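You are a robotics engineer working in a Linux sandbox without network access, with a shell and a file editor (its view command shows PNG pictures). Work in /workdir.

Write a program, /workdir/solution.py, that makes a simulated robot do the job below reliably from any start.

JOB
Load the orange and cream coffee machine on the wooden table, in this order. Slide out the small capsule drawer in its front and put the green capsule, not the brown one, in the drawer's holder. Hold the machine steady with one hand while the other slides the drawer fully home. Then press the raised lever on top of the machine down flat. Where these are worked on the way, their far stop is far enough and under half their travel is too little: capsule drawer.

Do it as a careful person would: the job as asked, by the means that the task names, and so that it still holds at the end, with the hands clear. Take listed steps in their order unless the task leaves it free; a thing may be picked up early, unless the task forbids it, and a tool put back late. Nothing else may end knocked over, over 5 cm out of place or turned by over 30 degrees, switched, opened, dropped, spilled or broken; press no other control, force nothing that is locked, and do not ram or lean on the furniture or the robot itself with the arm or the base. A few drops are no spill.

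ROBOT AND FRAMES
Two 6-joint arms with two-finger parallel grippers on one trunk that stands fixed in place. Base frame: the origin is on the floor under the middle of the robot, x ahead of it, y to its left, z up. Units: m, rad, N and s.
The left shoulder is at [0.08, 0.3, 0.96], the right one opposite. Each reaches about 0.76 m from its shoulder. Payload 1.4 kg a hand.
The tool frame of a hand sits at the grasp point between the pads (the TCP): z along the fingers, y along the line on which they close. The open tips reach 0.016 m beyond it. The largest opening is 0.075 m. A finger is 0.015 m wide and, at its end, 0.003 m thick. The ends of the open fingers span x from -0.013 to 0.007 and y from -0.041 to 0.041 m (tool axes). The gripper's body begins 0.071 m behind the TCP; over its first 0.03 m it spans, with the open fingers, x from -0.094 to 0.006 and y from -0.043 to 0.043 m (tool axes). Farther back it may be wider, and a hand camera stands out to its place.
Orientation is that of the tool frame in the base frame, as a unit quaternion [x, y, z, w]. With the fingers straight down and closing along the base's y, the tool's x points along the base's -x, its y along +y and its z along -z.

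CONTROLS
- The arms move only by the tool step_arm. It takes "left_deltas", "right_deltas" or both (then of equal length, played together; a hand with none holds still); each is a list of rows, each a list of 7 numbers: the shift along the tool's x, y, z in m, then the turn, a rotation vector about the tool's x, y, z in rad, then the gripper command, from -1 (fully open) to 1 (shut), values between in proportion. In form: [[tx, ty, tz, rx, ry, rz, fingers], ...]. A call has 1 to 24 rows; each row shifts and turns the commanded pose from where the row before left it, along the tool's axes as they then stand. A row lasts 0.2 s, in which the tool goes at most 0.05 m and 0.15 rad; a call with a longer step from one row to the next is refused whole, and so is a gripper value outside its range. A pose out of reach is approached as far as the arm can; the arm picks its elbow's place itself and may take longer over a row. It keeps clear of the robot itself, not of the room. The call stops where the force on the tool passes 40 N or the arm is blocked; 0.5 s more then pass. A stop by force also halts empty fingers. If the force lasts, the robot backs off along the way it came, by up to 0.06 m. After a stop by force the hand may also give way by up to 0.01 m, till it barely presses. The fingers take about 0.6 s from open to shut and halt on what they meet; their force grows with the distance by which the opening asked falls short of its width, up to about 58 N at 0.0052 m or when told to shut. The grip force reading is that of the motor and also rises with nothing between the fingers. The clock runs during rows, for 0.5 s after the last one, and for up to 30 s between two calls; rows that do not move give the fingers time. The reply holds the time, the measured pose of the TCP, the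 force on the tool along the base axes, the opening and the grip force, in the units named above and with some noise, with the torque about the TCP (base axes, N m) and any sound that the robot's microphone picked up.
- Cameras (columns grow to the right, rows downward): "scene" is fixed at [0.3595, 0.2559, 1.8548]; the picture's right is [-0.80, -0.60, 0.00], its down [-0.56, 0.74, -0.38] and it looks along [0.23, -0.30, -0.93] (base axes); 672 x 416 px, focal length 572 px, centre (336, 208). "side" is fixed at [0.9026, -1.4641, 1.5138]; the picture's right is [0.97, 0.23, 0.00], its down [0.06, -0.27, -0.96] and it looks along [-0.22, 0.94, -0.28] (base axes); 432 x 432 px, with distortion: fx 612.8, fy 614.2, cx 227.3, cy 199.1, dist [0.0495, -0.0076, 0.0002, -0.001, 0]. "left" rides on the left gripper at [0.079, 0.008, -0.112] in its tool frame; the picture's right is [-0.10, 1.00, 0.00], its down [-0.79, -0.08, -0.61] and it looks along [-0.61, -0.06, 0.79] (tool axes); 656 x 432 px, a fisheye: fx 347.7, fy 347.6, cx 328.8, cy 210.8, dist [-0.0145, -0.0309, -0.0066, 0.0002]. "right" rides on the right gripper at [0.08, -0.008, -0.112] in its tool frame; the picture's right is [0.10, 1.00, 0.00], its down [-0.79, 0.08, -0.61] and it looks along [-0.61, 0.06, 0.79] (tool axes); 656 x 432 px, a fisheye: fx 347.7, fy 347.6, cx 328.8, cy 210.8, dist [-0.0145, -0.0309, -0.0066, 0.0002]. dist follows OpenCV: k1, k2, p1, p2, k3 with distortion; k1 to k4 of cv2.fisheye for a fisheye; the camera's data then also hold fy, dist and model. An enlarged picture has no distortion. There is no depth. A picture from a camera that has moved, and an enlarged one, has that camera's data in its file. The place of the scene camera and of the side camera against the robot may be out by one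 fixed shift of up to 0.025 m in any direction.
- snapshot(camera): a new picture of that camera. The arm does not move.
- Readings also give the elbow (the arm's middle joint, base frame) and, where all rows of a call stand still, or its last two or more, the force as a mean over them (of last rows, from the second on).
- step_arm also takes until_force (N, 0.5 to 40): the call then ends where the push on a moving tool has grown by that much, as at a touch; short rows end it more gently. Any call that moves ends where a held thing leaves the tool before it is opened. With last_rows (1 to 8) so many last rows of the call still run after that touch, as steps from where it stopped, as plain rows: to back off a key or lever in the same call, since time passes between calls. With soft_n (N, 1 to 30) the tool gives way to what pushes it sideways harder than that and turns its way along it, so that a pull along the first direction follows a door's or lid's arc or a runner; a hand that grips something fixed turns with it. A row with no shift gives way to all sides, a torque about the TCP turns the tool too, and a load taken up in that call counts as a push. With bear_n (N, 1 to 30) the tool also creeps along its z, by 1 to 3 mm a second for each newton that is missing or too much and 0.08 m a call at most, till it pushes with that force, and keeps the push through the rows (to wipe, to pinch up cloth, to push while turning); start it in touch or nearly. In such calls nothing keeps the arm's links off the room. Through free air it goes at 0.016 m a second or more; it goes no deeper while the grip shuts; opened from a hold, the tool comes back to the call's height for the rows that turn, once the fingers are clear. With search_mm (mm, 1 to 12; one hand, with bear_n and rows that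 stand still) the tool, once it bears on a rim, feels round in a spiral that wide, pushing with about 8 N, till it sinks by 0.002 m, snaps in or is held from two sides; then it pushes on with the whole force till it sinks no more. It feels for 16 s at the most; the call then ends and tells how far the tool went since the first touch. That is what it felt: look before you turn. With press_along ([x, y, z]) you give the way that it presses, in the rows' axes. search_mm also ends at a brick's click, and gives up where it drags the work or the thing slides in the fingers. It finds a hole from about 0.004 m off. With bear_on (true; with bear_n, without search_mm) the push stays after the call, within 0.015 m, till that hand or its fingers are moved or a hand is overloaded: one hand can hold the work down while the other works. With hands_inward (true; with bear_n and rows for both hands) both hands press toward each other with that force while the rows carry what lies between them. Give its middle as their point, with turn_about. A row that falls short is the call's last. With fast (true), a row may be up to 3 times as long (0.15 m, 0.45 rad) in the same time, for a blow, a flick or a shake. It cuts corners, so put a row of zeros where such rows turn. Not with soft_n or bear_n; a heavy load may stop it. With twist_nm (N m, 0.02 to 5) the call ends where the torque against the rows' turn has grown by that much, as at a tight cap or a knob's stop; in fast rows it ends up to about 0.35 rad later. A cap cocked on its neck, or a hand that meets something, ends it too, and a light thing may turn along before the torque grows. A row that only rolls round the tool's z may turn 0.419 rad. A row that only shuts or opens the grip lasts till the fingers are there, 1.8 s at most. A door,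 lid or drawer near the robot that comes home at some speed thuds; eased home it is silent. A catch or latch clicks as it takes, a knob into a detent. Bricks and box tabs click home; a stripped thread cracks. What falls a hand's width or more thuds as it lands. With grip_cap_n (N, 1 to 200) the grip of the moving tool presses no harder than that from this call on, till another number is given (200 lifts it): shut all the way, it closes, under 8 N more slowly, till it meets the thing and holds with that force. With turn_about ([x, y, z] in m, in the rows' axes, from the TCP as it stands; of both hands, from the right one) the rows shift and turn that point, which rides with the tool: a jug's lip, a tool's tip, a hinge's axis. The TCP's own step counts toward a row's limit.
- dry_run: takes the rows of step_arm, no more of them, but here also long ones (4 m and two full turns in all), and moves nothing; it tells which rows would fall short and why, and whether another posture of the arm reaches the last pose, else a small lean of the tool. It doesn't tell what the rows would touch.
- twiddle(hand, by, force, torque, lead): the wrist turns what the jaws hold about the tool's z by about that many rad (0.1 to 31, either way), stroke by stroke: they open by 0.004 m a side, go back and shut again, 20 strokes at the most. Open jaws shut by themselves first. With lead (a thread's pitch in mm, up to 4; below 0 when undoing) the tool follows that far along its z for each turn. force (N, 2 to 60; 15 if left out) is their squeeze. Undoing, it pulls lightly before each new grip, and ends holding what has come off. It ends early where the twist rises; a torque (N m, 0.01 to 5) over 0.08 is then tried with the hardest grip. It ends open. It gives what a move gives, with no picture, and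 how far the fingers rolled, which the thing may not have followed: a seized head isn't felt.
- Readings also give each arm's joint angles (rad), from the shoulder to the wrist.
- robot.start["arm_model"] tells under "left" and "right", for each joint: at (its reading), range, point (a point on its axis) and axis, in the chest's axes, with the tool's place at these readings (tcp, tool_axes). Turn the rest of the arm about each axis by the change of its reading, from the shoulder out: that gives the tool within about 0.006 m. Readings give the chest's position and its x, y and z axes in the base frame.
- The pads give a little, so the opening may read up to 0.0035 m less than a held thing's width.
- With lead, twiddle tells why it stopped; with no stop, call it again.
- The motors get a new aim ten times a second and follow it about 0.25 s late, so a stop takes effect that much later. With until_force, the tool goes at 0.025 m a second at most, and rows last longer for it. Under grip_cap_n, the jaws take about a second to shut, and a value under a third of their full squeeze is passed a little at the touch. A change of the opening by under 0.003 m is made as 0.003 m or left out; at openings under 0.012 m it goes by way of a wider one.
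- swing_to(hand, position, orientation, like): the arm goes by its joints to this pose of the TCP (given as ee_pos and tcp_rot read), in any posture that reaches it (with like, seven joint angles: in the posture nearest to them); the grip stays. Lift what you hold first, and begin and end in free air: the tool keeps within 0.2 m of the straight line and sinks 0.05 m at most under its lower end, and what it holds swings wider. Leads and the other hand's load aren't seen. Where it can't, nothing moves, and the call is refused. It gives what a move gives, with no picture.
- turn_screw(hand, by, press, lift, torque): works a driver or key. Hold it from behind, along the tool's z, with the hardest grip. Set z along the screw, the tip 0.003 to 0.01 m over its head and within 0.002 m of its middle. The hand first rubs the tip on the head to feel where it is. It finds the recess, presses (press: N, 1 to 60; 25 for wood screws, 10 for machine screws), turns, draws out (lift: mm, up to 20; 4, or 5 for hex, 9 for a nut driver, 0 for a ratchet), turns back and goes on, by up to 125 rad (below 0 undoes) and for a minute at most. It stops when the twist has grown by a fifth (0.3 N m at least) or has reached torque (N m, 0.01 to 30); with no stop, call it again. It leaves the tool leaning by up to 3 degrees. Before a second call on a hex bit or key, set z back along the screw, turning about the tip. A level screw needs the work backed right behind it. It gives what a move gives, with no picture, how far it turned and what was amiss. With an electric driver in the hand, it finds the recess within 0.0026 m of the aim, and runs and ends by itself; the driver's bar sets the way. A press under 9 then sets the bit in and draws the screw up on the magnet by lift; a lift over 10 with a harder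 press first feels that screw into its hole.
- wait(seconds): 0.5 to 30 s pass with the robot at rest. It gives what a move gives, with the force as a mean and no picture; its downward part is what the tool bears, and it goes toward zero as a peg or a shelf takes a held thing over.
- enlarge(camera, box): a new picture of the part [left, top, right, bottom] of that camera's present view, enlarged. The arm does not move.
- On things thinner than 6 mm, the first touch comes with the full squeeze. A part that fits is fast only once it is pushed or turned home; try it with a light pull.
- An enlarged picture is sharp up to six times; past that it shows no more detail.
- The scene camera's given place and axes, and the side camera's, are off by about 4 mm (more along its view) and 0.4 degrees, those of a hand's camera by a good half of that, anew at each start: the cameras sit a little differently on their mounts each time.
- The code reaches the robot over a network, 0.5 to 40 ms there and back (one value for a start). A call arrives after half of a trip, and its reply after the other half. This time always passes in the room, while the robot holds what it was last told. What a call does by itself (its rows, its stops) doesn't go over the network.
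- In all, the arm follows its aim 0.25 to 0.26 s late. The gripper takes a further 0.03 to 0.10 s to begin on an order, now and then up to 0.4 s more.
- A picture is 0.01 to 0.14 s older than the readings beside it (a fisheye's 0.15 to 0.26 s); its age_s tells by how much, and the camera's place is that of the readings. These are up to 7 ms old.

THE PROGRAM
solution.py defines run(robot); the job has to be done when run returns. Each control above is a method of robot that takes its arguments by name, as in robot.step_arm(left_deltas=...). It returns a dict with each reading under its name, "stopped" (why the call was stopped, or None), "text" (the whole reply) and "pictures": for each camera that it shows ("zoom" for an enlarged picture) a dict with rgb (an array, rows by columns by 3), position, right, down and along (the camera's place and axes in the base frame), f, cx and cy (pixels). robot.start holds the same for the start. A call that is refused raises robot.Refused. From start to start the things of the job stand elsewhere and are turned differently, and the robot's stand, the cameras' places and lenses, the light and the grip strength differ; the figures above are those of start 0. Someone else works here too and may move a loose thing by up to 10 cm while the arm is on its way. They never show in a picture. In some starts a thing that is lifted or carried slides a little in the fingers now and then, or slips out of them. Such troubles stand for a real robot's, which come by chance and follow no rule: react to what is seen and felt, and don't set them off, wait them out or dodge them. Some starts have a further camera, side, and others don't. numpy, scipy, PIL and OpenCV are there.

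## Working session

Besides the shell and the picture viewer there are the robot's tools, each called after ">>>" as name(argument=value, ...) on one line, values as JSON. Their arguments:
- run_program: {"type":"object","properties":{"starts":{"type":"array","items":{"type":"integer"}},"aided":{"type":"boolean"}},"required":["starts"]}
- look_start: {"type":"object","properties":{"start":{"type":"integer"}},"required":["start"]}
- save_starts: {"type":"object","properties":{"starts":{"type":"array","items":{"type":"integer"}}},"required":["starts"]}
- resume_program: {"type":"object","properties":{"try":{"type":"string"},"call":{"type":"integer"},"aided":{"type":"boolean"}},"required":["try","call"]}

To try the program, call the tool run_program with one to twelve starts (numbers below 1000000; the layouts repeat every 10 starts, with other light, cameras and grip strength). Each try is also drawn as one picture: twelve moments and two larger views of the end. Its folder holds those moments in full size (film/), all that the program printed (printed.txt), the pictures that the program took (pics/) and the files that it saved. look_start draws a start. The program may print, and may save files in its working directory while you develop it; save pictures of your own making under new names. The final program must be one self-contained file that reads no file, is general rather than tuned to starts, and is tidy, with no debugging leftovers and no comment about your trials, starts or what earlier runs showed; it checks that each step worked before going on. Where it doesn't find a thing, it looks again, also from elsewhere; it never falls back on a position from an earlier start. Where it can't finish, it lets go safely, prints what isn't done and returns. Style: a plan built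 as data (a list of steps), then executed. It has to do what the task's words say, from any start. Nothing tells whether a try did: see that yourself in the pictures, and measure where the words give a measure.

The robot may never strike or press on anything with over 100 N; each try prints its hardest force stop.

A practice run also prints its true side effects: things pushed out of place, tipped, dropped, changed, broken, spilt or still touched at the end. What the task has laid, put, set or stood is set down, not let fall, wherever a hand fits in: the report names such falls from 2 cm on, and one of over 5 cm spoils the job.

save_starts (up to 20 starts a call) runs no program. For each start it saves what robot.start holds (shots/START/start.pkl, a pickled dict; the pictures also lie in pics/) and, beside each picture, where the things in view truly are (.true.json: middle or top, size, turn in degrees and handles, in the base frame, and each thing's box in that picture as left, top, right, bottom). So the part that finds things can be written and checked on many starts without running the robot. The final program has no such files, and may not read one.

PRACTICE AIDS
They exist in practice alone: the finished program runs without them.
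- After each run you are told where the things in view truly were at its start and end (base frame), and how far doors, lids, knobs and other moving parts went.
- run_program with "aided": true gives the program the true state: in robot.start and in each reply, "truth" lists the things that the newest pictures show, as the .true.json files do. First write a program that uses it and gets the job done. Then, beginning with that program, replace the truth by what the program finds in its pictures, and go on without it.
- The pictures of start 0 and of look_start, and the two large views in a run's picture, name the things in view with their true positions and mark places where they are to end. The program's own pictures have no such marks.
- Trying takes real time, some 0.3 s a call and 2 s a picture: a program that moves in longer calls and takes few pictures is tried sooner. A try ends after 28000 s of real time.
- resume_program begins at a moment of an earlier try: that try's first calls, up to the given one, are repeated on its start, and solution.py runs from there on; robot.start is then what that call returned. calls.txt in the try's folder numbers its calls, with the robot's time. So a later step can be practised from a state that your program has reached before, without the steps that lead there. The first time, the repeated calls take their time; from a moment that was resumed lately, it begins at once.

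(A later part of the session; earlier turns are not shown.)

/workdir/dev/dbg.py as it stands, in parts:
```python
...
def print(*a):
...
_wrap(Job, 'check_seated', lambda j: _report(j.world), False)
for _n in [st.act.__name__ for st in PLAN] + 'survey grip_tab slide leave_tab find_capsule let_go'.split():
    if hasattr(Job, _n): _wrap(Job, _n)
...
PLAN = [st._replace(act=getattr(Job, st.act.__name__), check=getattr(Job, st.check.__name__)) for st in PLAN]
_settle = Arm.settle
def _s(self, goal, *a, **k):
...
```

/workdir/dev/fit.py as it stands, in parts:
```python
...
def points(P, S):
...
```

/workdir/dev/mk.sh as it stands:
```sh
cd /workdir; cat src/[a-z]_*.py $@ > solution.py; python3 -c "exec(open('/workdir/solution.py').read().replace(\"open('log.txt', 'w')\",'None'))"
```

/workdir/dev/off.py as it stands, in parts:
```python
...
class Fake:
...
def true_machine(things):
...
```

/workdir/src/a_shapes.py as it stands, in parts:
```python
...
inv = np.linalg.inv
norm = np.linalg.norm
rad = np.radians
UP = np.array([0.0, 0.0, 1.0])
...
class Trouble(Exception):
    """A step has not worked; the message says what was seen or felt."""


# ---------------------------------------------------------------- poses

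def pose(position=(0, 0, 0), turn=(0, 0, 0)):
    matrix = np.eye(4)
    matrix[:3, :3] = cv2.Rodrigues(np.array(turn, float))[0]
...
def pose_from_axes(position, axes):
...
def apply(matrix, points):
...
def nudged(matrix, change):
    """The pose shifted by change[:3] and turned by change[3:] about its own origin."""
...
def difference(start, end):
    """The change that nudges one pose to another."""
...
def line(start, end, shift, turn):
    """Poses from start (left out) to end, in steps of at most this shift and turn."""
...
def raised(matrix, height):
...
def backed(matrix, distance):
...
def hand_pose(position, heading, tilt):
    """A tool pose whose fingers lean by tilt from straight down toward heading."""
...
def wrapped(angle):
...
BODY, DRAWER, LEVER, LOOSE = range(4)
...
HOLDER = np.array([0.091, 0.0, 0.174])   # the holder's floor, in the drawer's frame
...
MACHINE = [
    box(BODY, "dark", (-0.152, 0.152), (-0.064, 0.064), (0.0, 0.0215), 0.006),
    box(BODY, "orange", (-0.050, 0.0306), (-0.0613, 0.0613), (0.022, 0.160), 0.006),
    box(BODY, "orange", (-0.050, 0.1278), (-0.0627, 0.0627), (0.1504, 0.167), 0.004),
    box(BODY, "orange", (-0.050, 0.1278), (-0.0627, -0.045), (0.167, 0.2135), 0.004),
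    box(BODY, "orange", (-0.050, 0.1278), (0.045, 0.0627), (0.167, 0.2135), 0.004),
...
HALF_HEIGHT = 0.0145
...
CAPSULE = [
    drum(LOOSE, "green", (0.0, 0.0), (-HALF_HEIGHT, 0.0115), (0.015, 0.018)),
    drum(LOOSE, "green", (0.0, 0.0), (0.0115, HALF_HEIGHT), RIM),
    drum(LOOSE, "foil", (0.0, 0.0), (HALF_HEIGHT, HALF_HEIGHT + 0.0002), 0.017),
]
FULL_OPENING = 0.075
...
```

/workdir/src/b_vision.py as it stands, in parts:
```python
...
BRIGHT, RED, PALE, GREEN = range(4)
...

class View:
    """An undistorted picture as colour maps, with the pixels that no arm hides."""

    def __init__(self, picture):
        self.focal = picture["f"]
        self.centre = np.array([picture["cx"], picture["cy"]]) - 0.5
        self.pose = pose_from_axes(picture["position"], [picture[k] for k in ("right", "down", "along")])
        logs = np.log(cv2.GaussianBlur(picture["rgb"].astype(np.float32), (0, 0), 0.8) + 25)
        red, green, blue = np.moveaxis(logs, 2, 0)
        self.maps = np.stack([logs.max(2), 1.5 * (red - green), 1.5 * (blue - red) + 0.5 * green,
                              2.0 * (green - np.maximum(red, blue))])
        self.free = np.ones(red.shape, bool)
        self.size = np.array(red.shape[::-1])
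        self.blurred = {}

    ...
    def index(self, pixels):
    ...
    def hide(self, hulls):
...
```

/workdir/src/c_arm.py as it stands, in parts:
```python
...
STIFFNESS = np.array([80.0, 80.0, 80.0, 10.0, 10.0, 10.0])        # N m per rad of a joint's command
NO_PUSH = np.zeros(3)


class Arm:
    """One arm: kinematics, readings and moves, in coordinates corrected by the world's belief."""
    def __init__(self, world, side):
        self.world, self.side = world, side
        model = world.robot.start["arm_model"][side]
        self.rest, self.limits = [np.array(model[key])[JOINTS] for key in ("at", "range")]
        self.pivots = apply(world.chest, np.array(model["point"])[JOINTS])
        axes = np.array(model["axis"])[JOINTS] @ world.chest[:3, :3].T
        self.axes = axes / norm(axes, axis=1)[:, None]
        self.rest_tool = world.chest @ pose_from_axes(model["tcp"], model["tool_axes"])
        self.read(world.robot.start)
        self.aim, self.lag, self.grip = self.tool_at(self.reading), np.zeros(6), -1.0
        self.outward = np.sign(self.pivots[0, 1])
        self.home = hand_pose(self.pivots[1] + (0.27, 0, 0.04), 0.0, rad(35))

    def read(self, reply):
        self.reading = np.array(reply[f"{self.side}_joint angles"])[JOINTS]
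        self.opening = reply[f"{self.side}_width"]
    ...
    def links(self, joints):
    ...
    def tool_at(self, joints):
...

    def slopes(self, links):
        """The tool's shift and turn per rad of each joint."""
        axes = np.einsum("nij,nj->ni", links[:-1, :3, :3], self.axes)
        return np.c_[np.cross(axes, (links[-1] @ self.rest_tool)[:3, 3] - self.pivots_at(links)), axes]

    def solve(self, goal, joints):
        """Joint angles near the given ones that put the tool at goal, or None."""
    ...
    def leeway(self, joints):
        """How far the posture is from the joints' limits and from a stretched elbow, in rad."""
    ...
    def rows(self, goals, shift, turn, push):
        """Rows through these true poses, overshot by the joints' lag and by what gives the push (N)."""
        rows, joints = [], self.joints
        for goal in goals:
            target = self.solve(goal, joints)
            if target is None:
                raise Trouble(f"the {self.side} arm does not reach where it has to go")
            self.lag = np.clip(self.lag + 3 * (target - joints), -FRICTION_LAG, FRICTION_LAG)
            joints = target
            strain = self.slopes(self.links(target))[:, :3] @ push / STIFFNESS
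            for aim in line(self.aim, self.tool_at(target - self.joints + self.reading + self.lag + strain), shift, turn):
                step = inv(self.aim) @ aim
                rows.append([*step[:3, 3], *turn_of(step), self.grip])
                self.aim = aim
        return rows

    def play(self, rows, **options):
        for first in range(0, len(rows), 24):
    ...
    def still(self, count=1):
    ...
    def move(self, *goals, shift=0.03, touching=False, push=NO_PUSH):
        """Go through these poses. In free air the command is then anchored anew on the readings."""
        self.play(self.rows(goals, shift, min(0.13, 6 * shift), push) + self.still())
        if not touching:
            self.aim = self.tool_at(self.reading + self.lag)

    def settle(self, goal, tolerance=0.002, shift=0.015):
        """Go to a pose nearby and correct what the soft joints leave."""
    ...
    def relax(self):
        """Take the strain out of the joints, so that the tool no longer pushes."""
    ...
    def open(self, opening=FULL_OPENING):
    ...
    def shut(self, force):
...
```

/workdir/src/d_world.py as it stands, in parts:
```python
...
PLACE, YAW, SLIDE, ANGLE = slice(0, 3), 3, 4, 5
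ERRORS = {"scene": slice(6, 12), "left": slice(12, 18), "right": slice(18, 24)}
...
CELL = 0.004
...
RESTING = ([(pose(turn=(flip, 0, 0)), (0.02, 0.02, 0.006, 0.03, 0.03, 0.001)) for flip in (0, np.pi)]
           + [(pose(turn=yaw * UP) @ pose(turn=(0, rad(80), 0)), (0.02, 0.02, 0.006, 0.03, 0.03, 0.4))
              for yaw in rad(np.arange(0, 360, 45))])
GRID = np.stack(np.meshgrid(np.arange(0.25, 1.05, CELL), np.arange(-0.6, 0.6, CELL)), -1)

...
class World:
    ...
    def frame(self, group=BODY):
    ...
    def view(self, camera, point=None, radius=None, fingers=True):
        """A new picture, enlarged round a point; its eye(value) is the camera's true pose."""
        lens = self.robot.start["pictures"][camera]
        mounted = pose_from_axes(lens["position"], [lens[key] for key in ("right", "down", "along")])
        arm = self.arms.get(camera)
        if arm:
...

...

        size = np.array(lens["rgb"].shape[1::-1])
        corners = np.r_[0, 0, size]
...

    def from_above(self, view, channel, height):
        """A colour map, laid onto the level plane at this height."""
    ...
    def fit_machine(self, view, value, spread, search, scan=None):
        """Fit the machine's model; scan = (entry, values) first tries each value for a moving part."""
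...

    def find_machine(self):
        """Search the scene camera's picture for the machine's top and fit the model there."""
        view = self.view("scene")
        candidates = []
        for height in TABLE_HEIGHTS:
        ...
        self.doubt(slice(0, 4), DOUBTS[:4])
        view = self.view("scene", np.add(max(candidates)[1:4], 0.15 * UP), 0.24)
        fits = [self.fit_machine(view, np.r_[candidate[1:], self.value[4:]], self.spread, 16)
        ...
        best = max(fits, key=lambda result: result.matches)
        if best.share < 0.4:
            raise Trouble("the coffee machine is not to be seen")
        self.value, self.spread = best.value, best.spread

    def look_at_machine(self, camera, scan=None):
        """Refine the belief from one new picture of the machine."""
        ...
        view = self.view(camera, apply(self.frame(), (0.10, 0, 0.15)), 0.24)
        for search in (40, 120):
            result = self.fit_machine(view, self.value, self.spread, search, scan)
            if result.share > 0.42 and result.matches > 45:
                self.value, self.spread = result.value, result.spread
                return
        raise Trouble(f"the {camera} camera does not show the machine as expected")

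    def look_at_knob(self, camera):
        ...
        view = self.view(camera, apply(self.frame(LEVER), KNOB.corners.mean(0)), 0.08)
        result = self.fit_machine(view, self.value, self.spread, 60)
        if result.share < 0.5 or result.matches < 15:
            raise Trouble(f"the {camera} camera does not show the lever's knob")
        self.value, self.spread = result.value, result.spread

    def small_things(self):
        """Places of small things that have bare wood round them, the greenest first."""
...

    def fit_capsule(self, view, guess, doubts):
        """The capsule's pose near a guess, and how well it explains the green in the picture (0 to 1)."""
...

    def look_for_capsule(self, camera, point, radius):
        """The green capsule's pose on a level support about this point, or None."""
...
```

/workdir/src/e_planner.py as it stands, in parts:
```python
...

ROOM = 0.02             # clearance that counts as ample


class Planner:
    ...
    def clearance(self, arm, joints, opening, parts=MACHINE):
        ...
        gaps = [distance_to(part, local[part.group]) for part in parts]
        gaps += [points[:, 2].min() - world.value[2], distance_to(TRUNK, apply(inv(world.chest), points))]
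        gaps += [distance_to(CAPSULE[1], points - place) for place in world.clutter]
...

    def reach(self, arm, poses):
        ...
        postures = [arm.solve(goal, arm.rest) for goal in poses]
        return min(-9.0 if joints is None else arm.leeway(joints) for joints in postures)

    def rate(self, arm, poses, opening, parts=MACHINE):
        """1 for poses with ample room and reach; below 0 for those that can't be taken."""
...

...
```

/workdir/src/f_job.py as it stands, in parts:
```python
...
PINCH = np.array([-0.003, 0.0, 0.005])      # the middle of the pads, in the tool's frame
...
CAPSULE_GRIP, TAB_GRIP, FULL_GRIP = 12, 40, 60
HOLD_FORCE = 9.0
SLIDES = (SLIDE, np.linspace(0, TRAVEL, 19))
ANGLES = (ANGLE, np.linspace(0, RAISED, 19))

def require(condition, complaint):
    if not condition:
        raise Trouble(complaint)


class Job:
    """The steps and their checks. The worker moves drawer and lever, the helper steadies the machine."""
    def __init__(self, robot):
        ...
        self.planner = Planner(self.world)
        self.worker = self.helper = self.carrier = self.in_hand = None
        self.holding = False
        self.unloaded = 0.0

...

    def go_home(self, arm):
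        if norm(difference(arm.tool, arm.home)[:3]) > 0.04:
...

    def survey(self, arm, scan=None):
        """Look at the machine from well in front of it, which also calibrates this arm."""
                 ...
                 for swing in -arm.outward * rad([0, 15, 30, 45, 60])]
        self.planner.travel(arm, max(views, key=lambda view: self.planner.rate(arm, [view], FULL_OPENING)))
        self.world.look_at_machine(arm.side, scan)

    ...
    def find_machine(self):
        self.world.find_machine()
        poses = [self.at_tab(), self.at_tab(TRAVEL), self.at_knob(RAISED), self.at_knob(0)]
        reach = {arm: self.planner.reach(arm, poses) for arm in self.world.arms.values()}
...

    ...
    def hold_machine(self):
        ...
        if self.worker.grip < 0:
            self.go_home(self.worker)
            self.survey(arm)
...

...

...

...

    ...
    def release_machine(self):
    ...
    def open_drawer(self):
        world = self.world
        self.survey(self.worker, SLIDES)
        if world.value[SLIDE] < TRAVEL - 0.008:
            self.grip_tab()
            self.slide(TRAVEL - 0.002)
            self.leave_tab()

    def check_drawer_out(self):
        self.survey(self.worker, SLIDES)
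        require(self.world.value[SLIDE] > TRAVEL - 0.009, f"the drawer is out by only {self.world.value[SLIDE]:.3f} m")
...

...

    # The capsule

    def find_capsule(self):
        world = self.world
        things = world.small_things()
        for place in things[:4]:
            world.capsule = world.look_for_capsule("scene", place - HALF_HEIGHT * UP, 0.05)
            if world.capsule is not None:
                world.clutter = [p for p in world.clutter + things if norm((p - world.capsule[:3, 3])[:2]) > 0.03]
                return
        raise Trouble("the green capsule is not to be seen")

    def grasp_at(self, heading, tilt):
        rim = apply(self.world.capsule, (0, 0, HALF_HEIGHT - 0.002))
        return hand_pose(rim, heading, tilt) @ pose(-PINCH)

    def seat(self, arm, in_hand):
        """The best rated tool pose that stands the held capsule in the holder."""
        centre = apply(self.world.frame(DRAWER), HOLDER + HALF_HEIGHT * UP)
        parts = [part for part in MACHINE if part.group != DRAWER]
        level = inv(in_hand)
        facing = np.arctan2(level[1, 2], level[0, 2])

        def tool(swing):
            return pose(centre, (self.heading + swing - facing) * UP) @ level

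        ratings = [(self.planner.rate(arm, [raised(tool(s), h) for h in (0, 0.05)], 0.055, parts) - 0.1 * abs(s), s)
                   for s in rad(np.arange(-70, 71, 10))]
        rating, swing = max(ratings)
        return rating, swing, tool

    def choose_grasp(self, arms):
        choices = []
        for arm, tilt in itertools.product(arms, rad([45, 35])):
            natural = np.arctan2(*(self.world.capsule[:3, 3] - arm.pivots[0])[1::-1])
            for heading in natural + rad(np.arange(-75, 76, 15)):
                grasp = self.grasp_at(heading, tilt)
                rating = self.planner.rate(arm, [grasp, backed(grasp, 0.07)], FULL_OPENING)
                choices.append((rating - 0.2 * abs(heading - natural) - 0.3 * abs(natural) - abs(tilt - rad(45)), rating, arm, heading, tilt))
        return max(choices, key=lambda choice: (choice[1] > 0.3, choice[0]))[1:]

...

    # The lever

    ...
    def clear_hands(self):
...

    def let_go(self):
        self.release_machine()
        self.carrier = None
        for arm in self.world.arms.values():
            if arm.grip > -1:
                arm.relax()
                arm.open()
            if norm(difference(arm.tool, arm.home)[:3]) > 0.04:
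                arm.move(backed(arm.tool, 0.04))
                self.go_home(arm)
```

View /workdir/runs/013_start14/film.png

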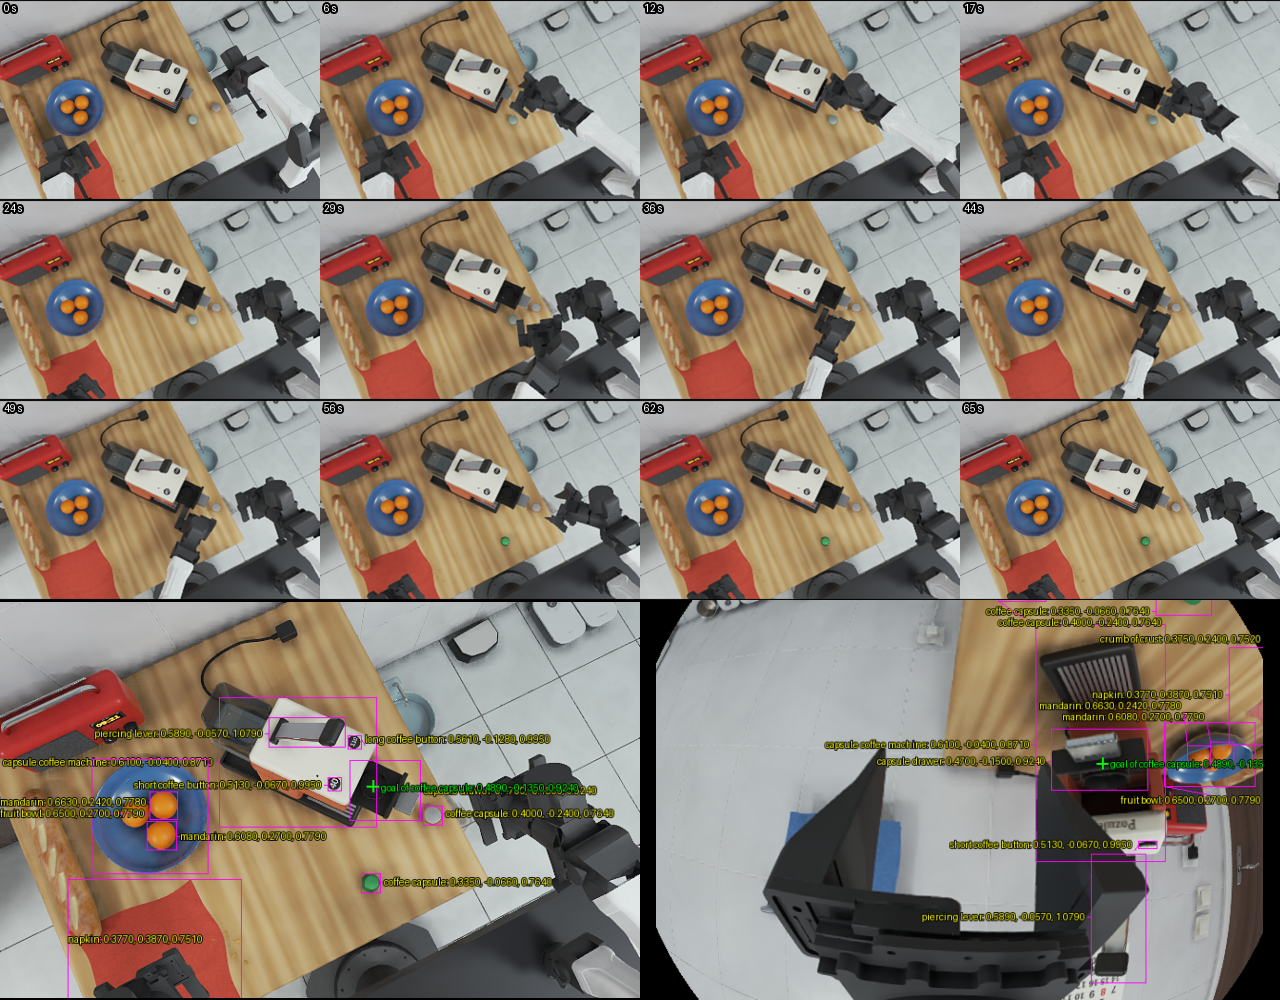

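```bash
cd /workdir && python3 - <<'E'
p='src/c_arm.py'; s=open(p).read()
s=s.replace('''NO_PUSH = np.zeros(3)
''','''MOST_LEAD = 0.07   # m by which a push may put the command beyond the tool; much more counts as blocked
NO_PUSH = np.zeros(3)
''')
s=s.replace('''            strain = self.slopes(self.links(target))[:, :3] @ push / STIFFNESS
''','''            slopes = self.slopes(self.links(target))[:, :3]
            strain = slopes @ push / STIFFNESS
            strain *= MOST_LEAD / max(MOST_LEAD, norm(strain @ slopes))
''')
s=s.replace('''                self.aim = aim
        return rows
''','''                self.aim = aim
            rows += self.still()
        return rows
''')
s=s.replace("self.rows(goals, shift, min(0.13, 6 * shift), push) + self.still())","self.rows(goals, shift, min(0.13, 6 * shift), push))")
s=s.replace('''        self.outward = np.sign(self.pivots[0, 1])
        self.home = hand_pose(self.pivots[1] + (0.27, 0, 0.04), 0.0, rad(35))
''','''        self.outward = np.sign(self.pivots[0, 1])
        self.home = hand_pose(self.pivots[1] + (0.27, 0, 0.04), 0.0, rad(35))
        self.lookout = hand_pose(self.pivots[1] + (0.30, 0, 0.25), -self.outward * rad(45), rad(20))
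        self.mount = inv(self.tool_at(self.reading)) @ camera_pose(world.robot.start["pictures"][side])
''')
s=s.replace('''    def slopes(self, links):''','''    def bearing(self, point):
        """The heading from the shoulder to a point."""
        return np.arctan2(*(point[:2] - self.pivots[0, :2])[::-1])

    def slopes(self, links):''')
open(p,'w').write(s)

p='src/b_vision.py'; s=open(p).read()
s=s.replace('''        self.pose = pose_from_axes(picture["position"], [picture[k] for k in ("right", "down", "along")])
''','')
s=s.replace('''class View:''','''def camera_pose(picture):
    return pose_from_axes(picture["position"], [picture[key] for key in ("right", "down", "along")])


class View:''')
open(p,'w').write(s)

p='src/d_world.py'; s=open(p).read()
a=s.index('        lens = self.robot.start["pictures"][camera]'); b=s.index('        size = np.array(lens')
s=s[:a]+'''        lens, arm = self.robot.start["pictures"][camera], self.arms.get(camera)
        reading = arm and arm.reading

        def eye(value):
            errors = value[ERRORS[camera]]
            return arm.tool_at(reading + errors) @ arm.mount if arm else nudged(camera_pose(lens), errors)

'''+s[b:]
s=s.replace('''    def find_machine(self):
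        """Search the scene camera's picture for the machine's top and fit the model there."""
        view = self.view("scene")
''','''    def find_machine(self, camera):
        """Search a picture for the machine's top and fit the model there; tells whether it was found."""
        view = self.view(camera)
''')
s=s.replace('''        view = self.view("scene", np.add(max(candidates)''','''        view = self.view(camera, np.add(max(candidates)''')
s=s.replace('''        if best.share < 0.4:
            raise Trouble("the coffee machine is not to be seen")
        self.value, self.spread = best.value, best.spread
''','''        return self.accept(best, 45)
''')
s=s.replace('''    def find_machine(self, camera):''','''    def accept(self, result, matches):
        """Adopt a fit if enough of the model's edges were found in the picture."""
        good = result.share > 0.42 and result.matches > matches
        if good:
            self.value, self.spread = result.value, result.spread
        return good

    def find_machine(self, camera):''')
s=s.replace('''        for search in (40, 120):
            result = self.fit_machine(view, self.value, self.spread, search, scan)
            if result.share > 0.42 and result.matches > 45:
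                self.value, self.spread = result.value, result.spread
                return
        raise Trouble(f"the {camera} camera does not show the machine as expected")
''','''        fits = (self.fit_machine(view, self.value, self.spread, search, scan) for search in (40, 120))
        require(any(self.accept(result, 45) for result in fits), f"the {camera} camera does not show the machine as expected")
''')
s=s.replace('''        result = self.fit_machine(view, self.value, self.spread, 60)
        if result.share < 0.5 or result.matches < 15:
            raise Trouble(f"the {camera} camera does not show the lever's knob")
        self.value, self.spread = result.value, result.spread
''','''        result = self.fit_machine(view, self.value, self.spread, 60)
        require(self.accept(result, 14), f"the {camera} camera does not show the lever's knob")
''')
a=s.index('    def small_things(self):'); b=s.index('    def fit_capsule')
s=s[:a]+'''    def scan_table(self):
        """Places of small things that have bare wood round them, the greenest first, and free places."""
        view = self.view("scene")
        camera = inv(view.eye(self.value))
        view.hide([apply(camera @ self.frame(part.group), part.corners) for part in MACHINE])
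        height = self.value[2] + 2 * HALF_HEIGHT
        redness, shown = self.from_above(view, RED, height)
        near = norm(GRID - apply(self.frame(), (0.10, 0, 0))[:2], axis=2)
        paler = np.median(redness[shown & (near < 0.2)]) - redness
        bare = (shown & (abs(paler) < 0.14)).astype(np.float32)
        ring = (np.abs(np.hypot(*np.mgrid[-8:9, -8:9]) - 7) < 1).astype(np.float32)
        wood, seen = [cv2.filter2D(mask, -1, ring) for mask in (bare, shown.astype(np.float32))]
        thing = cv2.GaussianBlur((shown & (paler > 0.14)).astype(np.float32), (0, 0), 2.0)
        score = thing * wood / np.maximum(seen, 0.8 * ring.sum())
        peaks = (score > 0.5) & (score == maximum_filter(score, 9)) & (near < 0.45)
        greenness = maximum_filter(self.from_above(view, GREEN, height)[0], 11)
        things = GRID[peaks][np.argsort(-(score + 2 * greenness)[peaks])][:8]
        free = (cv2.blur(bare, (27, 27)) > 0.97)[::8, ::8]
        return [np.insert(places, 2, z, axis=1) for places, z in ((things, height), (GRID[::8, ::8][free], self.value[2]))]

'''+s[b:]
s=s.replace("np.arange(0.25, 1.05, CELL)","np.arange(0.15, 1.05, CELL)")
open(p,'w').write(s)

p='src/a_shapes.py'; s=open(p).read()
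s=s.replace('''    """A step has not worked; the message says what was seen or felt."""
''','''    """A step has not worked; the message says what was seen or felt."""


def require(condition, complaint):
    if not condition:
        raise Trouble(complaint)
''')
open(p,'w').write(s)

p='src/e_planner.py'; s=open(p).read()
s=s.replace("gaps += [points[:, 2].min() - world.value[2], ","gaps += [2 * (points[:, 2].min() - world.value[2]), ")
a=s.index('    def rate(self')
s=s[:a]+'''    def ratings(self, arm, poses, opening, parts=MACHINE):
        """For each pose 1 where room and reach are ample, and below 0 where it can't be taken."""
        ratings, joints = np.full(len(poses), UNREACHABLE), arm.rest
        for k, goal in enumerate(poses):
            joints = arm.solve(goal, joints)
            if joints is None:
                break
            ratings[k] = min(1.0, (arm.leeway(joints) - 0.05) / 0.2, self.clearance(arm, joints, opening, parts) / ROOM)
        return ratings

    def rate(self, arm, poses, opening=FULL_OPENING, parts=MACHINE):
        return self.ratings(arm, poses, opening, parts).min()

    def travel(self, arm, goal):
        """Go to a pose by the first route that keeps clear of everything known, or else the clearest."""
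        start, high = arm.tool, self.world.value[2] + 0.30
        back, ahead = backed(start, 0.08), backed(goal, 0.08)
        up, over = [raised(end, max(0.03, high - end[2, 3])) for end in (start, goal)]
        routes = [[], [ahead], [back], [back, ahead], [up, over], [back, raised(back, high - back[2, 3]), ahead],
                  [arm.home], [back, arm.home], [back, arm.home, ahead], [up, arm.home, over]]
        best, best_stops = -1.0, None
        for route in routes:
            stops = [start, *route, goal]
            way = [start] + [step for a, b in zip(stops, stops[1:]) for step in line(a, b, 0.02, 0.12)]
            ratings, growth = self.ratings(arm, way, arm.opening), 0.3 * np.arange(len(way))
            wanted = np.minimum(1.0, np.minimum(ratings[0] + growth, ratings[-1] + growth[::-1]))
            margin = (ratings - wanted).min() if ratings[-1] > UNREACHABLE else UNREACHABLE
            if margin > best:
                best, best_stops = margin, stops[1:]
            if best > -0.25:
                break
        require(best > -0.8, f"the {arm.side} arm finds no clear way")
        arm.move(*best_stops)

    def go_home(self, arm):
        if norm(difference(arm.tool, arm.home)[:3]) > 0.04:
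            self.travel(arm, arm.home)
'''
s=s.replace("ROOM = 0.02             # clearance that counts as ample","ROOM = 0.02   # clearance that counts as ample\nUNREACHABLE = -9.0")
s=s.replace("min(-9.0 if joints is None","min(UNREACHABLE if joints is None")
open(p,'w').write(s)

p='src/f_job.py'; s=open(p).read()
s=s.replace('''def require(condition, complaint):
    if not condition:
        raise Trouble(complaint)


''','''def grasp_pose(capsule, heading, tilt):
    """The tool pose that pinches a resting capsule at its rim, or at its foot if that is on top."""
    axis = capsule[:3, 2]
    if abs(axis[2]) < 0.7:
        heading += wrapped(2 * (np.arctan2(axis[1], axis[0]) - heading)) / 2
    return hand_pose(capsule[:3, 3] + axis * (0.0125 if axis[2] > -0.7 else -0.008), heading, tilt) @ pose(-PINCH)


def lean_of(in_hand):
    """The tilt of the hand at which the held capsule is upright."""
    return np.arctan2(-in_hand[0, 2], -in_hand[2, 2])


''')
s=s.replace('''SLIDES = (SLIDE''','''GRASP_TILTS = rad([45, 35, 25, -5, -20, -35])
GRASP_TURNS = rad(sorted(range(-105, 106, 15), key=abs))
BUT_DRAWER = [part for part in MACHINE if part.group != DRAWER]
SLIDES = (SLIDE''')
a=s.index('    def go_home(self'); b=s.index('    def survey(self'); s=s[:a]+s[b:]
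s=s.replace('self.go_home(','self.planner.go_home(')
s=s.replace("self.planner.rate(arm, [view], FULL_OPENING)","self.planner.rate(arm, [view])")
s=s.replace('''        self.world.find_machine()
''','''        world = self.world
        found = world.find_machine("scene")
        for arm in world.arms.values():
            if not found:
                arm.move(arm.lookout)
                found = world.find_machine(arm.side)
                arm.move(arm.home)
        require(found, "the coffee machine is not to be seen")
''')
s=s.replace("self.worker = self.helper = self.carrier = self.in_hand = None","self.worker = self.helper = self.carrier = self.in_hand = None\n        self.free_places = []")
a=s.index('    # The capsule'); b=s.index('    # The lever')
s=s[:a]+'''    # The capsule

    def seat(self):
        return self.world.frame(DRAWER) @ pose(HOLDER + HALF_HEIGHT * UP)

    def sightings(self, things):
        """Look for the capsule: from above at the small things and the drawer, then with the hands."""
        world = self.world
        for point in [*(things[:4] - HALF_HEIGHT * UP), self.seat()[:3, 3]]:
            yield world.look_for_capsule("scene", point, 0.05)
        for place in ((0.20, 0.0), (0.10, 0.15), (0.10, -0.15), (0.32, 0.15), (0.32, -0.15)):
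            point = apply(world.frame(), (*place, HALF_HEIGHT))
            views = [(arm, hand_pose(point, arm.bearing(point) + turn, rad(50)) @ pose((0, 0, -0.22), (0, rad(38), 0)))
                     for turn in GRASP_TURNS[:9] for arm in world.arms.values()]
            arm, view = max(views, key=lambda entry: self.planner.rate(entry[0], entry[1:]))
            self.planner.travel(arm, view)
            found = world.look_for_capsule(arm.side, point, 0.16)
            self.planner.go_home(arm)
            yield found

    def find_capsule(self):
        world = self.world
        self.clear_hands()
        things, self.free_places = world.scan_table()
        world.capsule = next((found for found in self.sightings(things) if found is not None), None)
        require(world.capsule is not None, "the green capsule is not to be seen")
        world.clutter = [place for place in [*world.clutter, *things] if norm((place - world.capsule[:3, 3])[:2]) > 0.03]

    def grasps(self, capsule, arm, tilts=GRASP_TILTS):
        """(merit, heading, tilt) of the grasps that have room and leave the hand's camera a free view."""
        middle, axis = capsule[:3, 3], capsule[:3, 2]
        parts = BUT_DRAWER if middle[2] > self.world.value[2] + 0.1 else MACHINE
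        bearing = arm.bearing(middle)
        headings = bearing + GRASP_TURNS if abs(axis[2]) > 0.7 else np.arctan2(axis[1], axis[0]) + rad([0, 180])
        for tilt, heading in itertools.product(tilts, headings):
            grasp = grasp_pose(capsule, heading, tilt)
            sight = np.linspace(middle, (backed(grasp, 0.05) @ arm.mount)[:3, 3], 20)
            if all(norm(sight - place, axis=1).min() > 0.035 for place in self.world.clutter):
                rating = self.planner.rate(arm, [backed(grasp, way) for way in (0, 0.04, 0.08)], parts=parts)
                if rating > 0.4:
                    yield rating - 0.15 * abs(wrapped(heading - bearing)), heading, tilt

    def seating(self, arm, in_hand):
        """(rating, tool pose) of the best way to stand the held capsule in the holder."""
        level = inv(in_hand)
        facing = np.arctan2(level[1, 0] * -1, level[0, 0] * -1) if False else np.arctan2(level[1, 1], level[0, 1]) - np.pi / 2
        options = []
        for swing in rad(np.arange(-50, 51, 10)):
            tool = pose(self.seat()[:3, 3], (self.heading + swing - facing) * UP) @ level
            rating = self.planner.rate(arm, [tool, raised(tool, 0.06)], 0.056, BUT_DRAWER)
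            options.append((rating - 0.2 * abs(swing), tool))
        rating, tool = max(options, key=lambda option: option[0])
        return (rating if rad(20) < lean_of(in_hand) < rad(85) else UNREACHABLE), tool

    def setting_down(self, arm, in_hand, places):
        """(rank, tool pose) that sets the held capsule on the table: upright if possible, else lying."""
        for rank, resting in enumerate(rad([0, 82, -82])):
            wanted = wrapped(lean_of(in_hand) - resting)
            tilt = np.clip(wanted, GRASP_TILTS.min(), GRASP_TILTS.max())
            for place, turn in itertools.product(places, GRASP_TURNS) if abs(tilt - wanted) < rad(22) else ():
                tool = hand_pose((0, 0, 0), arm.bearing(place) + turn, tilt)
                corners = apply(tool @ in_hand, np.vstack([part.corners for part in CAPSULE]))
                tool[:3, 3] = place + 0.002 * UP - (*corners.mean(0)[:2], corners[:, 2].min())
                if self.planner.rate(arm, [tool, backed(tool, 0.06)]) > 0.6:
                    return rank, tool
        return np.inf, None

    def handy_places(self):
        """A few free places on the table from which the worker can take an upright capsule with ease."""
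        ideal = self.worker.pivots[1] + (0.32, -0.2 * self.worker.outward, 0)
        front = apply(self.world.frame(), (0.2, 0, 0))
        places = sorted(self.free_places, key=lambda place: norm((place - ideal)[:2]))
        handy = (place for place in places[:60] if norm(place - front) > 0.11 and any(
            merit > 0.85 for merit, _, _ in self.grasps(pose(place + HALF_HEIGHT * UP), self.worker, GRASP_TILTS[:1])))
        return list(itertools.islice(handy, 4))

    def choose_grasp(self):
        """(arm, heading, tilt): a grasp that can seat the capsule, or else one that can right or move it."""
        capsule, options = self.world.capsule, []
        for arm in (self.worker, self.helper):
            for merit, heading, tilt in self.grasps(capsule, arm):
                in_hand = inv(grasp_pose(capsule, heading, tilt)) @ capsule
                options.append((merit + 0.1 * (arm is self.worker), (arm, round(lean_of(in_hand), 1)), in_hand, (arm, heading, tilt)))
        options = {option[1]: option for option in sorted(options, key=lambda option: option[0])}.values()
        require(options, "there is no room to take the capsule")
        direct = [(merit + rating - 0.5 * abs(lean - rad(45)), grasp) for merit, (arm, lean), in_hand, grasp in options
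                  if (rating := self.seating(arm, in_hand)[0]) > 0.3]
        if not direct:
            places = self.handy_places()
            direct = [(merit - rank, grasp) for merit, (arm, _), in_hand, grasp in options
                      if (rank := self.setting_down(arm, in_hand, places)[0]) < np.inf]
        require(direct, "the capsule can't be righted")
        return max(direct, key=lambda option: option[0])[1]

    def approach(self, arm, heading, tilt):
        """Close in on the capsule, looking as the hand goes; tells whether it lay as expected."""
        world = self.world
        for distance in (0.08, 0.05, 0.03):
            expected = world.capsule
            self.planner.travel(arm, backed(grasp_pose(expected, heading, tilt), distance))
            world.capsule = world.look_for_capsule(arm.side, expected[:3, 3], distance + 0.02)
            require(world.capsule is not None, "the capsule is not seen where it was")
            change = world.capsule - expected
            if norm(change[:3, 3]) > 0.3 * distance or norm(change[:3, 2]) > 0.4:
                return False
        return True

    def lift_capsule(self):
        world, arm = self.world, None
        self.find_capsule()
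        for _ in range(5):
            chosen, heading, tilt = self.choose_grasp()
            if chosen is not arm:
                arm = chosen
                self.planner.go_home(arm.other)
                self.survey(arm)
            if self.approach(arm, heading, tilt):
                arm.settle(grasp_pose(world.capsule, heading, tilt), shift=0.01)
                arm.shut(CAPSULE_GRIP)
                self.carrier, self.in_hand = arm, inv(arm.tool) @ world.capsule
                arm.move(raised(arm.tool, 0.006), backed(arm.tool, 0.07), shift=0.012)
                return self.check_in_hand()
        raise Trouble("the capsule does not stay in its place")

    def set_down(self):
        arm = self.carrier
        tool = self.setting_down(arm, self.in_hand, self.handy_places())[1]
        require(tool is not None, "there is no free place for the capsule")
        self.planner.travel(arm, raised(tool, 0.04))
        arm.move(raised(tool, 0.01), tool, shift=0.006)
        arm.open()
        self.carrier = None
        arm.move(backed(arm.tool, 0.07), shift=0.015)

    def take_capsule(self):
        """Pick the capsule up, after righting it or moving it on the table where that is needed."""
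        for _ in range(5):
            self.lift_capsule()
            if self.seating(self.carrier, self.in_hand)[0] > 0.2:
                return
            self.set_down()
        raise Trouble("the capsule can't be taken in a way that suits the holder")

    def check_in_hand(self):
        """Make sure that the capsule is in the fingers, and see how it sits there now."""
        arm, world = self.carrier, self.world
        require(0.024 < arm.opening < 0.043, f"the capsule is not in the fingers (opening {arm.opening:.3f} m)")
        view = world.view(arm.side, apply(arm.tool, self.in_hand[:3, 3]), 0.045, fingers=False)
        guesses = [arm.tool @ pose(PINCH, (0, turn, 0)) @ pose(-PINCH) @ self.in_hand for turn in (0, -0.4, 0.4)]
        fits = [world.fit_capsule(view, guess, [0.005] * 3 + [0.15] * 3) for guess in guesses]
        found, overlap = max(fits, key=lambda result: result[1])
        require(overlap > 0.45, "the capsule is not seen in the fingers")
        self.in_hand = inv(arm.tool) @ found

    def set_capsule(self):
        arm, world = self.carrier, self.world
        self.planner.travel(arm, raised(self.seating(arm, self.in_hand)[1], 0.06))
        for height in (0.024, 0.019):
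            self.check_in_hand()
            world.look_at_machine(arm.side)
            rating, tool = self.seating(arm, self.in_hand)
            require(rating > 0, "the capsule has slid too far in the fingers")
            arm.settle(raised(tool, height), shift=0.008)
        arm.move(raised(tool, 0.009), shift=0.005)
        arm.move(raised(tool, 0.003), shift=0.005)
        arm.open(0.056)
        self.carrier = None
        arm.move(raised(arm.tool, 0.04), shift=0.012)
        arm.open()
        if arm is self.helper:
            self.planner.go_home(arm)

    def check_seated(self):
        self.survey(self.worker)
        seat = self.seat()
        view = self.world.view(self.worker.side, seat[:3, 3], 0.05)
        found, overlap = self.world.fit_capsule(view, seat, (0.003, 0.003, 0.006, 0.2, 0.2, 0.001))
        require(overlap > 0.45 and abs(found[2, 3] - seat[2, 3]) < 0.005 and found[2, 2] > np.cos(rad(15)),
                "the capsule does not stand in the holder")

'''+s[b:]
s=s.replace("np.arctan2(level[1, 0] * -1, level[0, 0] * -1) if False else ","")
a=s.index('    def let_go(self')
s=s[:a]+'''    def let_go(self):
        """Set down what is held, take all pressure off the machine and draw both hands back."""
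        for arm in self.world.arms.values():
            if arm.grip > -1 and not (arm is self.helper and self.holding):
                arm.relax()
                if arm is self.carrier and arm.opening > 0.02:
                    self.set_down()
                else:
                    arm.open()
                    arm.move(backed(arm.tool, 0.04))
        self.carrier = None
        self.release_machine()
        if self.worker:
            self.clear_hands()
'''
open(p,'w').write(s)
E
cat > dev/t6.py <<'E'
exec(open('/workdir/dev/off.py').read())
ims=[]
for st in range(10):
    R=Fake(st); j=Job(R); w=j.world; j.find_machine(); w.value[SLIDE]=0.069
    for a in w.arms.values(): a.reading=a.solve(a.home,a.rest)
    th,j.free_places=w.scan_table()
    caps=[np.array(t['centre']) for t in R.things if t['name']=='coffee capsule']
    off=w.value[:4]-true_machine(R.things)
    g=caps[0]+off[:3]; w.clutter=[c+off[:3]+HALF_HEIGHT*UP for c in caps[1:]]
    t=time.time(); hp=j.handy_places(); out='%d %s free %d handy %s %.1fs |'%(st,j.worker.side[0],len(j.free_places),np.array(hp)[:2,:2].round(2).tolist(),time.time()-t)
    for name,rest in [('U',RESTING[0][0]),('D',RESTING[1][0])]+[('L%d'%(k*45),RESTING[2+k][0]) for k in range(0,8,2)]:
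        w.capsule=pose(g+(0.003*UP if name[0]=='L' else 0))@rest; t=time.time()
        try:
            arm,h,tl=j.choose_grasp(); ih=inv(grasp_pose(w.capsule,h,tl))@w.capsule; r=j.seating(arm,ih)[0]
            out+=' %s:%s%+.0f/%.0f>%s'%(name,arm.side[0],np.degrees(wrapped(h-arm.bearing(g))),np.degrees(tl),'H%.1f'%r if r>0.2 else 'T%d'%j.setting_down(arm,ih,hp)[0])
        except Trouble as e: out+=' %s:NO(%s)'%(name,str(e)[:12])
    print(out,'%.1fs'%(time.time()-t),flush=True)
E
python3 dev/t6.py
```

```text
0 l free 44 handy [[0.37, 0.1], [0.41, 0.14]] 0.1s | U:l-15/45>H1.0 D:r-105/-35>T1 L0:NO(there is no ) L90:r+76/-5>H1.0 L180:NO(there is no ) L270:r-104/-20>H1.0 0.7s
1 r free 86 handy [[0.34, -0.09], [0.34, -0.12]] 0.6s | U:r+0/45>H1.0 D:r+0/45>T2 L0:r-33/45>T1 L90:NO(there is no ) L180:r-33/35>T0 L270:NO(there is no ) 0.3s
2 l free 86 handy [[0.41, 0.17], [0.37, 0.17]] 0.2s | U:r+15/45>H1.0 D:r-90/-35>T1 L0:NO(there is no ) L90:r+49/35>T1 L180:NO(there is no ) L270:r+49/25>T2 2.0s
3 r free 40 handy [[0.34, 0.04], [0.37, 0.07]] 0.3s | U:l+0/45>H0.9 D:r+105/-35>T1 L0:NO(there is no ) L90:l+124/-35>H0.9 L180:NO(there is no ) L270:l-56/45>T1 0.8s
4 r free 64 handy [[0.37, -0.06], [0.34, -0.09]] 0.2s | U:r-60/45>H1.0 D:l+0/45>T2 L0:NO(there is no ) L90:NO(there is no ) L180:r-24/35>T0 L270:NO(there is no ) 0.3s
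5 l free 75 handy [[0.31, 0.1], [0.31, 0.07]] 0.3s | U:l+0/45>H1.0 D:r+90/-35>T1 L0:l+46/25>T1 L90:r+47/25>T1 L180:l+46/25>T0 L270:r+47/25>T0 1.6s
6 r free 72 handy [[0.34, -0.09], [0.34, -0.12]] 0.8s | U:r+30/35>H1.0 D:r-45/45>T2 L0:NO(there is no ) L90:r+70/25>T1 L180:r-20/45>T0 L270:r-110/-35>H1.0 0.7s
7 l free 55 handy [[0.34, 0.17], [0.31, 0.1]] 0.3s | U:l+0/45>H1.0 D:l-105/-35>T1 L0:l+49/25>T1 L90:r+56/25>T1 L180:l+49/25>T0 L270:r-124/-20>H0.9 0.6s
8 l free 74 handy [[0.41, 0.1], [0.37, 0.1]] 0.1s | U:l+0/45>H1.0 D:r+105/-35>T1 L0:NO(there is no ) L90:r+75/-20>H0.9 L180:r-15/35>T0 L270:r-105/-20>H0.9 0.9s
9 l free 63 handy [[0.34, 0.14], [0.41, 0.17]] 0.2s | U:l+75/35>H1.0 D:l-105/-35>T1 L0:l+47/35>T1 L90:r+51/35>T1 L180:l+47/25>T0 L270:r+51/25>T2 1.7s
```

```bash
cd /workdir && python3 - <<'E'
p='src/f_job.py'; s=open(p).read()
s=s.replace("GRASP_TILTS = rad([45, 35, 25, -5, -20, -35])","GRASP_OPENING = 0.058\nGRASP_TILTS = rad([45, 35, 25, 10, -5, -20, -35])")
s=s.replace("for way in (0, 0.04, 0.08)], parts=parts)","for way in (0, 0.04, 0.08)], GRASP_OPENING, parts)")
s=s.replace("raised(tool, 0.06)], 0.056, BUT_DRAWER)","raised(tool, 0.06)], GRASP_OPENING, BUT_DRAWER)")
s=s.replace("[tool, backed(tool, 0.06)]) > 0.6","[tool, backed(tool, 0.06)], GRASP_OPENING) > 0.6")
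s=s.replace('''                self.survey(arm)
            if self.approach''','''                self.survey(arm)
                arm.open(GRASP_OPENING)
            if self.approach''')
s=s.replace('''        arm.open()
        self.carrier = None
        arm.move(backed(arm.tool, 0.07), shift=0.015)
''','''        arm.open(GRASP_OPENING)
        self.carrier = None
        arm.move(backed(arm.tool, 0.08), shift=0.015)
        arm.open()
''')
s=s.replace("arm.open(0.056)","arm.open(GRASP_OPENING)")
open(p,'w').write(s)
p='dev/dbg.py'; s=open(p).read()
s=s.replace("find_capsule let_go'.split()","find_capsule let_go set_down'.split()")
s=s.replace("_settle = Arm.settle","""_cg = Job.choose_grasp
def _cg2(self):
    a, h, t = _cg(self); print('     grasp', a.side, 'heading %.0f tilt %.0f' % (np.degrees(h), np.degrees(t)), 'clutter', np.array(self.world.clutter).round(2).tolist()); return a, h, t
Job.choose_grasp = _cg2
_settle = Arm.settle""")
open(p,'w').write(s)
E
python3 dev/t6.py; sh dev/mk.sh dev/dbg.py
```

```text
0 l free 44 handy [[0.37, 0.1], [0.41, 0.14]] 0.1s | U:l-15/45>H1.0 D:l-15/45>T2 L0:NO(there is no ) L90:r+76/-5>H1.0 L180:NO(there is no ) L270:r-104/10>T1 1.8s
1 r free 86 handy [[0.34, -0.09], [0.34, -0.12]] 0.6s | U:r+0/45>H1.0 D:r+0/45>T2 L0:r-33/45>T1 L90:NO(there is no ) L180:r-33/35>T0 L270:NO(there is no ) 0.3s
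2 l free 86 handy [[0.41, 0.17], [0.37, 0.17]] 0.2s | U:r+15/45>H1.0 D:r+90/-35>T1 L0:NO(there is no ) L90:r+49/35>T1 L180:NO(there is no ) L270:r+49/25>T2 1.9s
3 r free 40 handy [[0.34, 0.04], [0.37, 0.07]] 0.3s | U:l+0/45>H0.9 D:r+105/-35>T1 L0:NO(there is no ) L90:l+124/-35>H0.9 L180:NO(there is no ) L270:l-56/45>T1 0.9s
4 r free 64 handy [[0.37, -0.06], [0.34, -0.09]] 0.2s | U:r-60/45>H1.0 D:l+0/45>T2 L0:NO(there is no ) L90:l-37/45>T0 L180:r-24/35>T0 L270:NO(there is no ) 0.3s
5 l free 75 handy [[0.31, 0.1], [0.31, 0.07]] 0.3s | U:l+0/45>H1.0 D:r+90/-35>T1 L0:r-43/-5>H1.0 L90:r+47/25>T1 L180:l+46/25>T0 L270:r+47/25>T0 1.8s
6 r free 72 handy [[0.37, -0.15], [0.34, -0.09]] 0.4s | U:l+30/45>H0.9 D:r-30/45>T2 L0:r-20/-5>H1.0 L90:r+70/25>T1 L180:r-20/45>T0 L270:r+70/25>T0 1.2s
7 l free 55 handy [[0.34, 0.17], [0.31, 0.1]] 0.3s | U:l+0/45>H1.0 D:l-105/-35>T1 L0:l+49/10>T1 L90:r+56/10>T1 L180:l+49/25>T0 L270:r-124/-20>H0.9 0.7s
8 l free 74 handy [[0.41, 0.1], [0.37, 0.1]] 0.1s | U:l+0/45>H1.0 D:r+105/-35>T1 L0:r-15/-5>H0.8 L90:r+75/-20>H0.9 L180:r-15/25>T0 L270:r-105/-5>H0.8 1.0s
9 l free 63 handy [[0.34, 0.14], [0.41, 0.17]] 0.2s | U:l+75/35>H1.0 D:l-105/-35>T1 L0:l+47/35>T1 L90:r+51/25>T1 L180:l+47/25>T0 L270:r+51/25>T2 1.6s
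```

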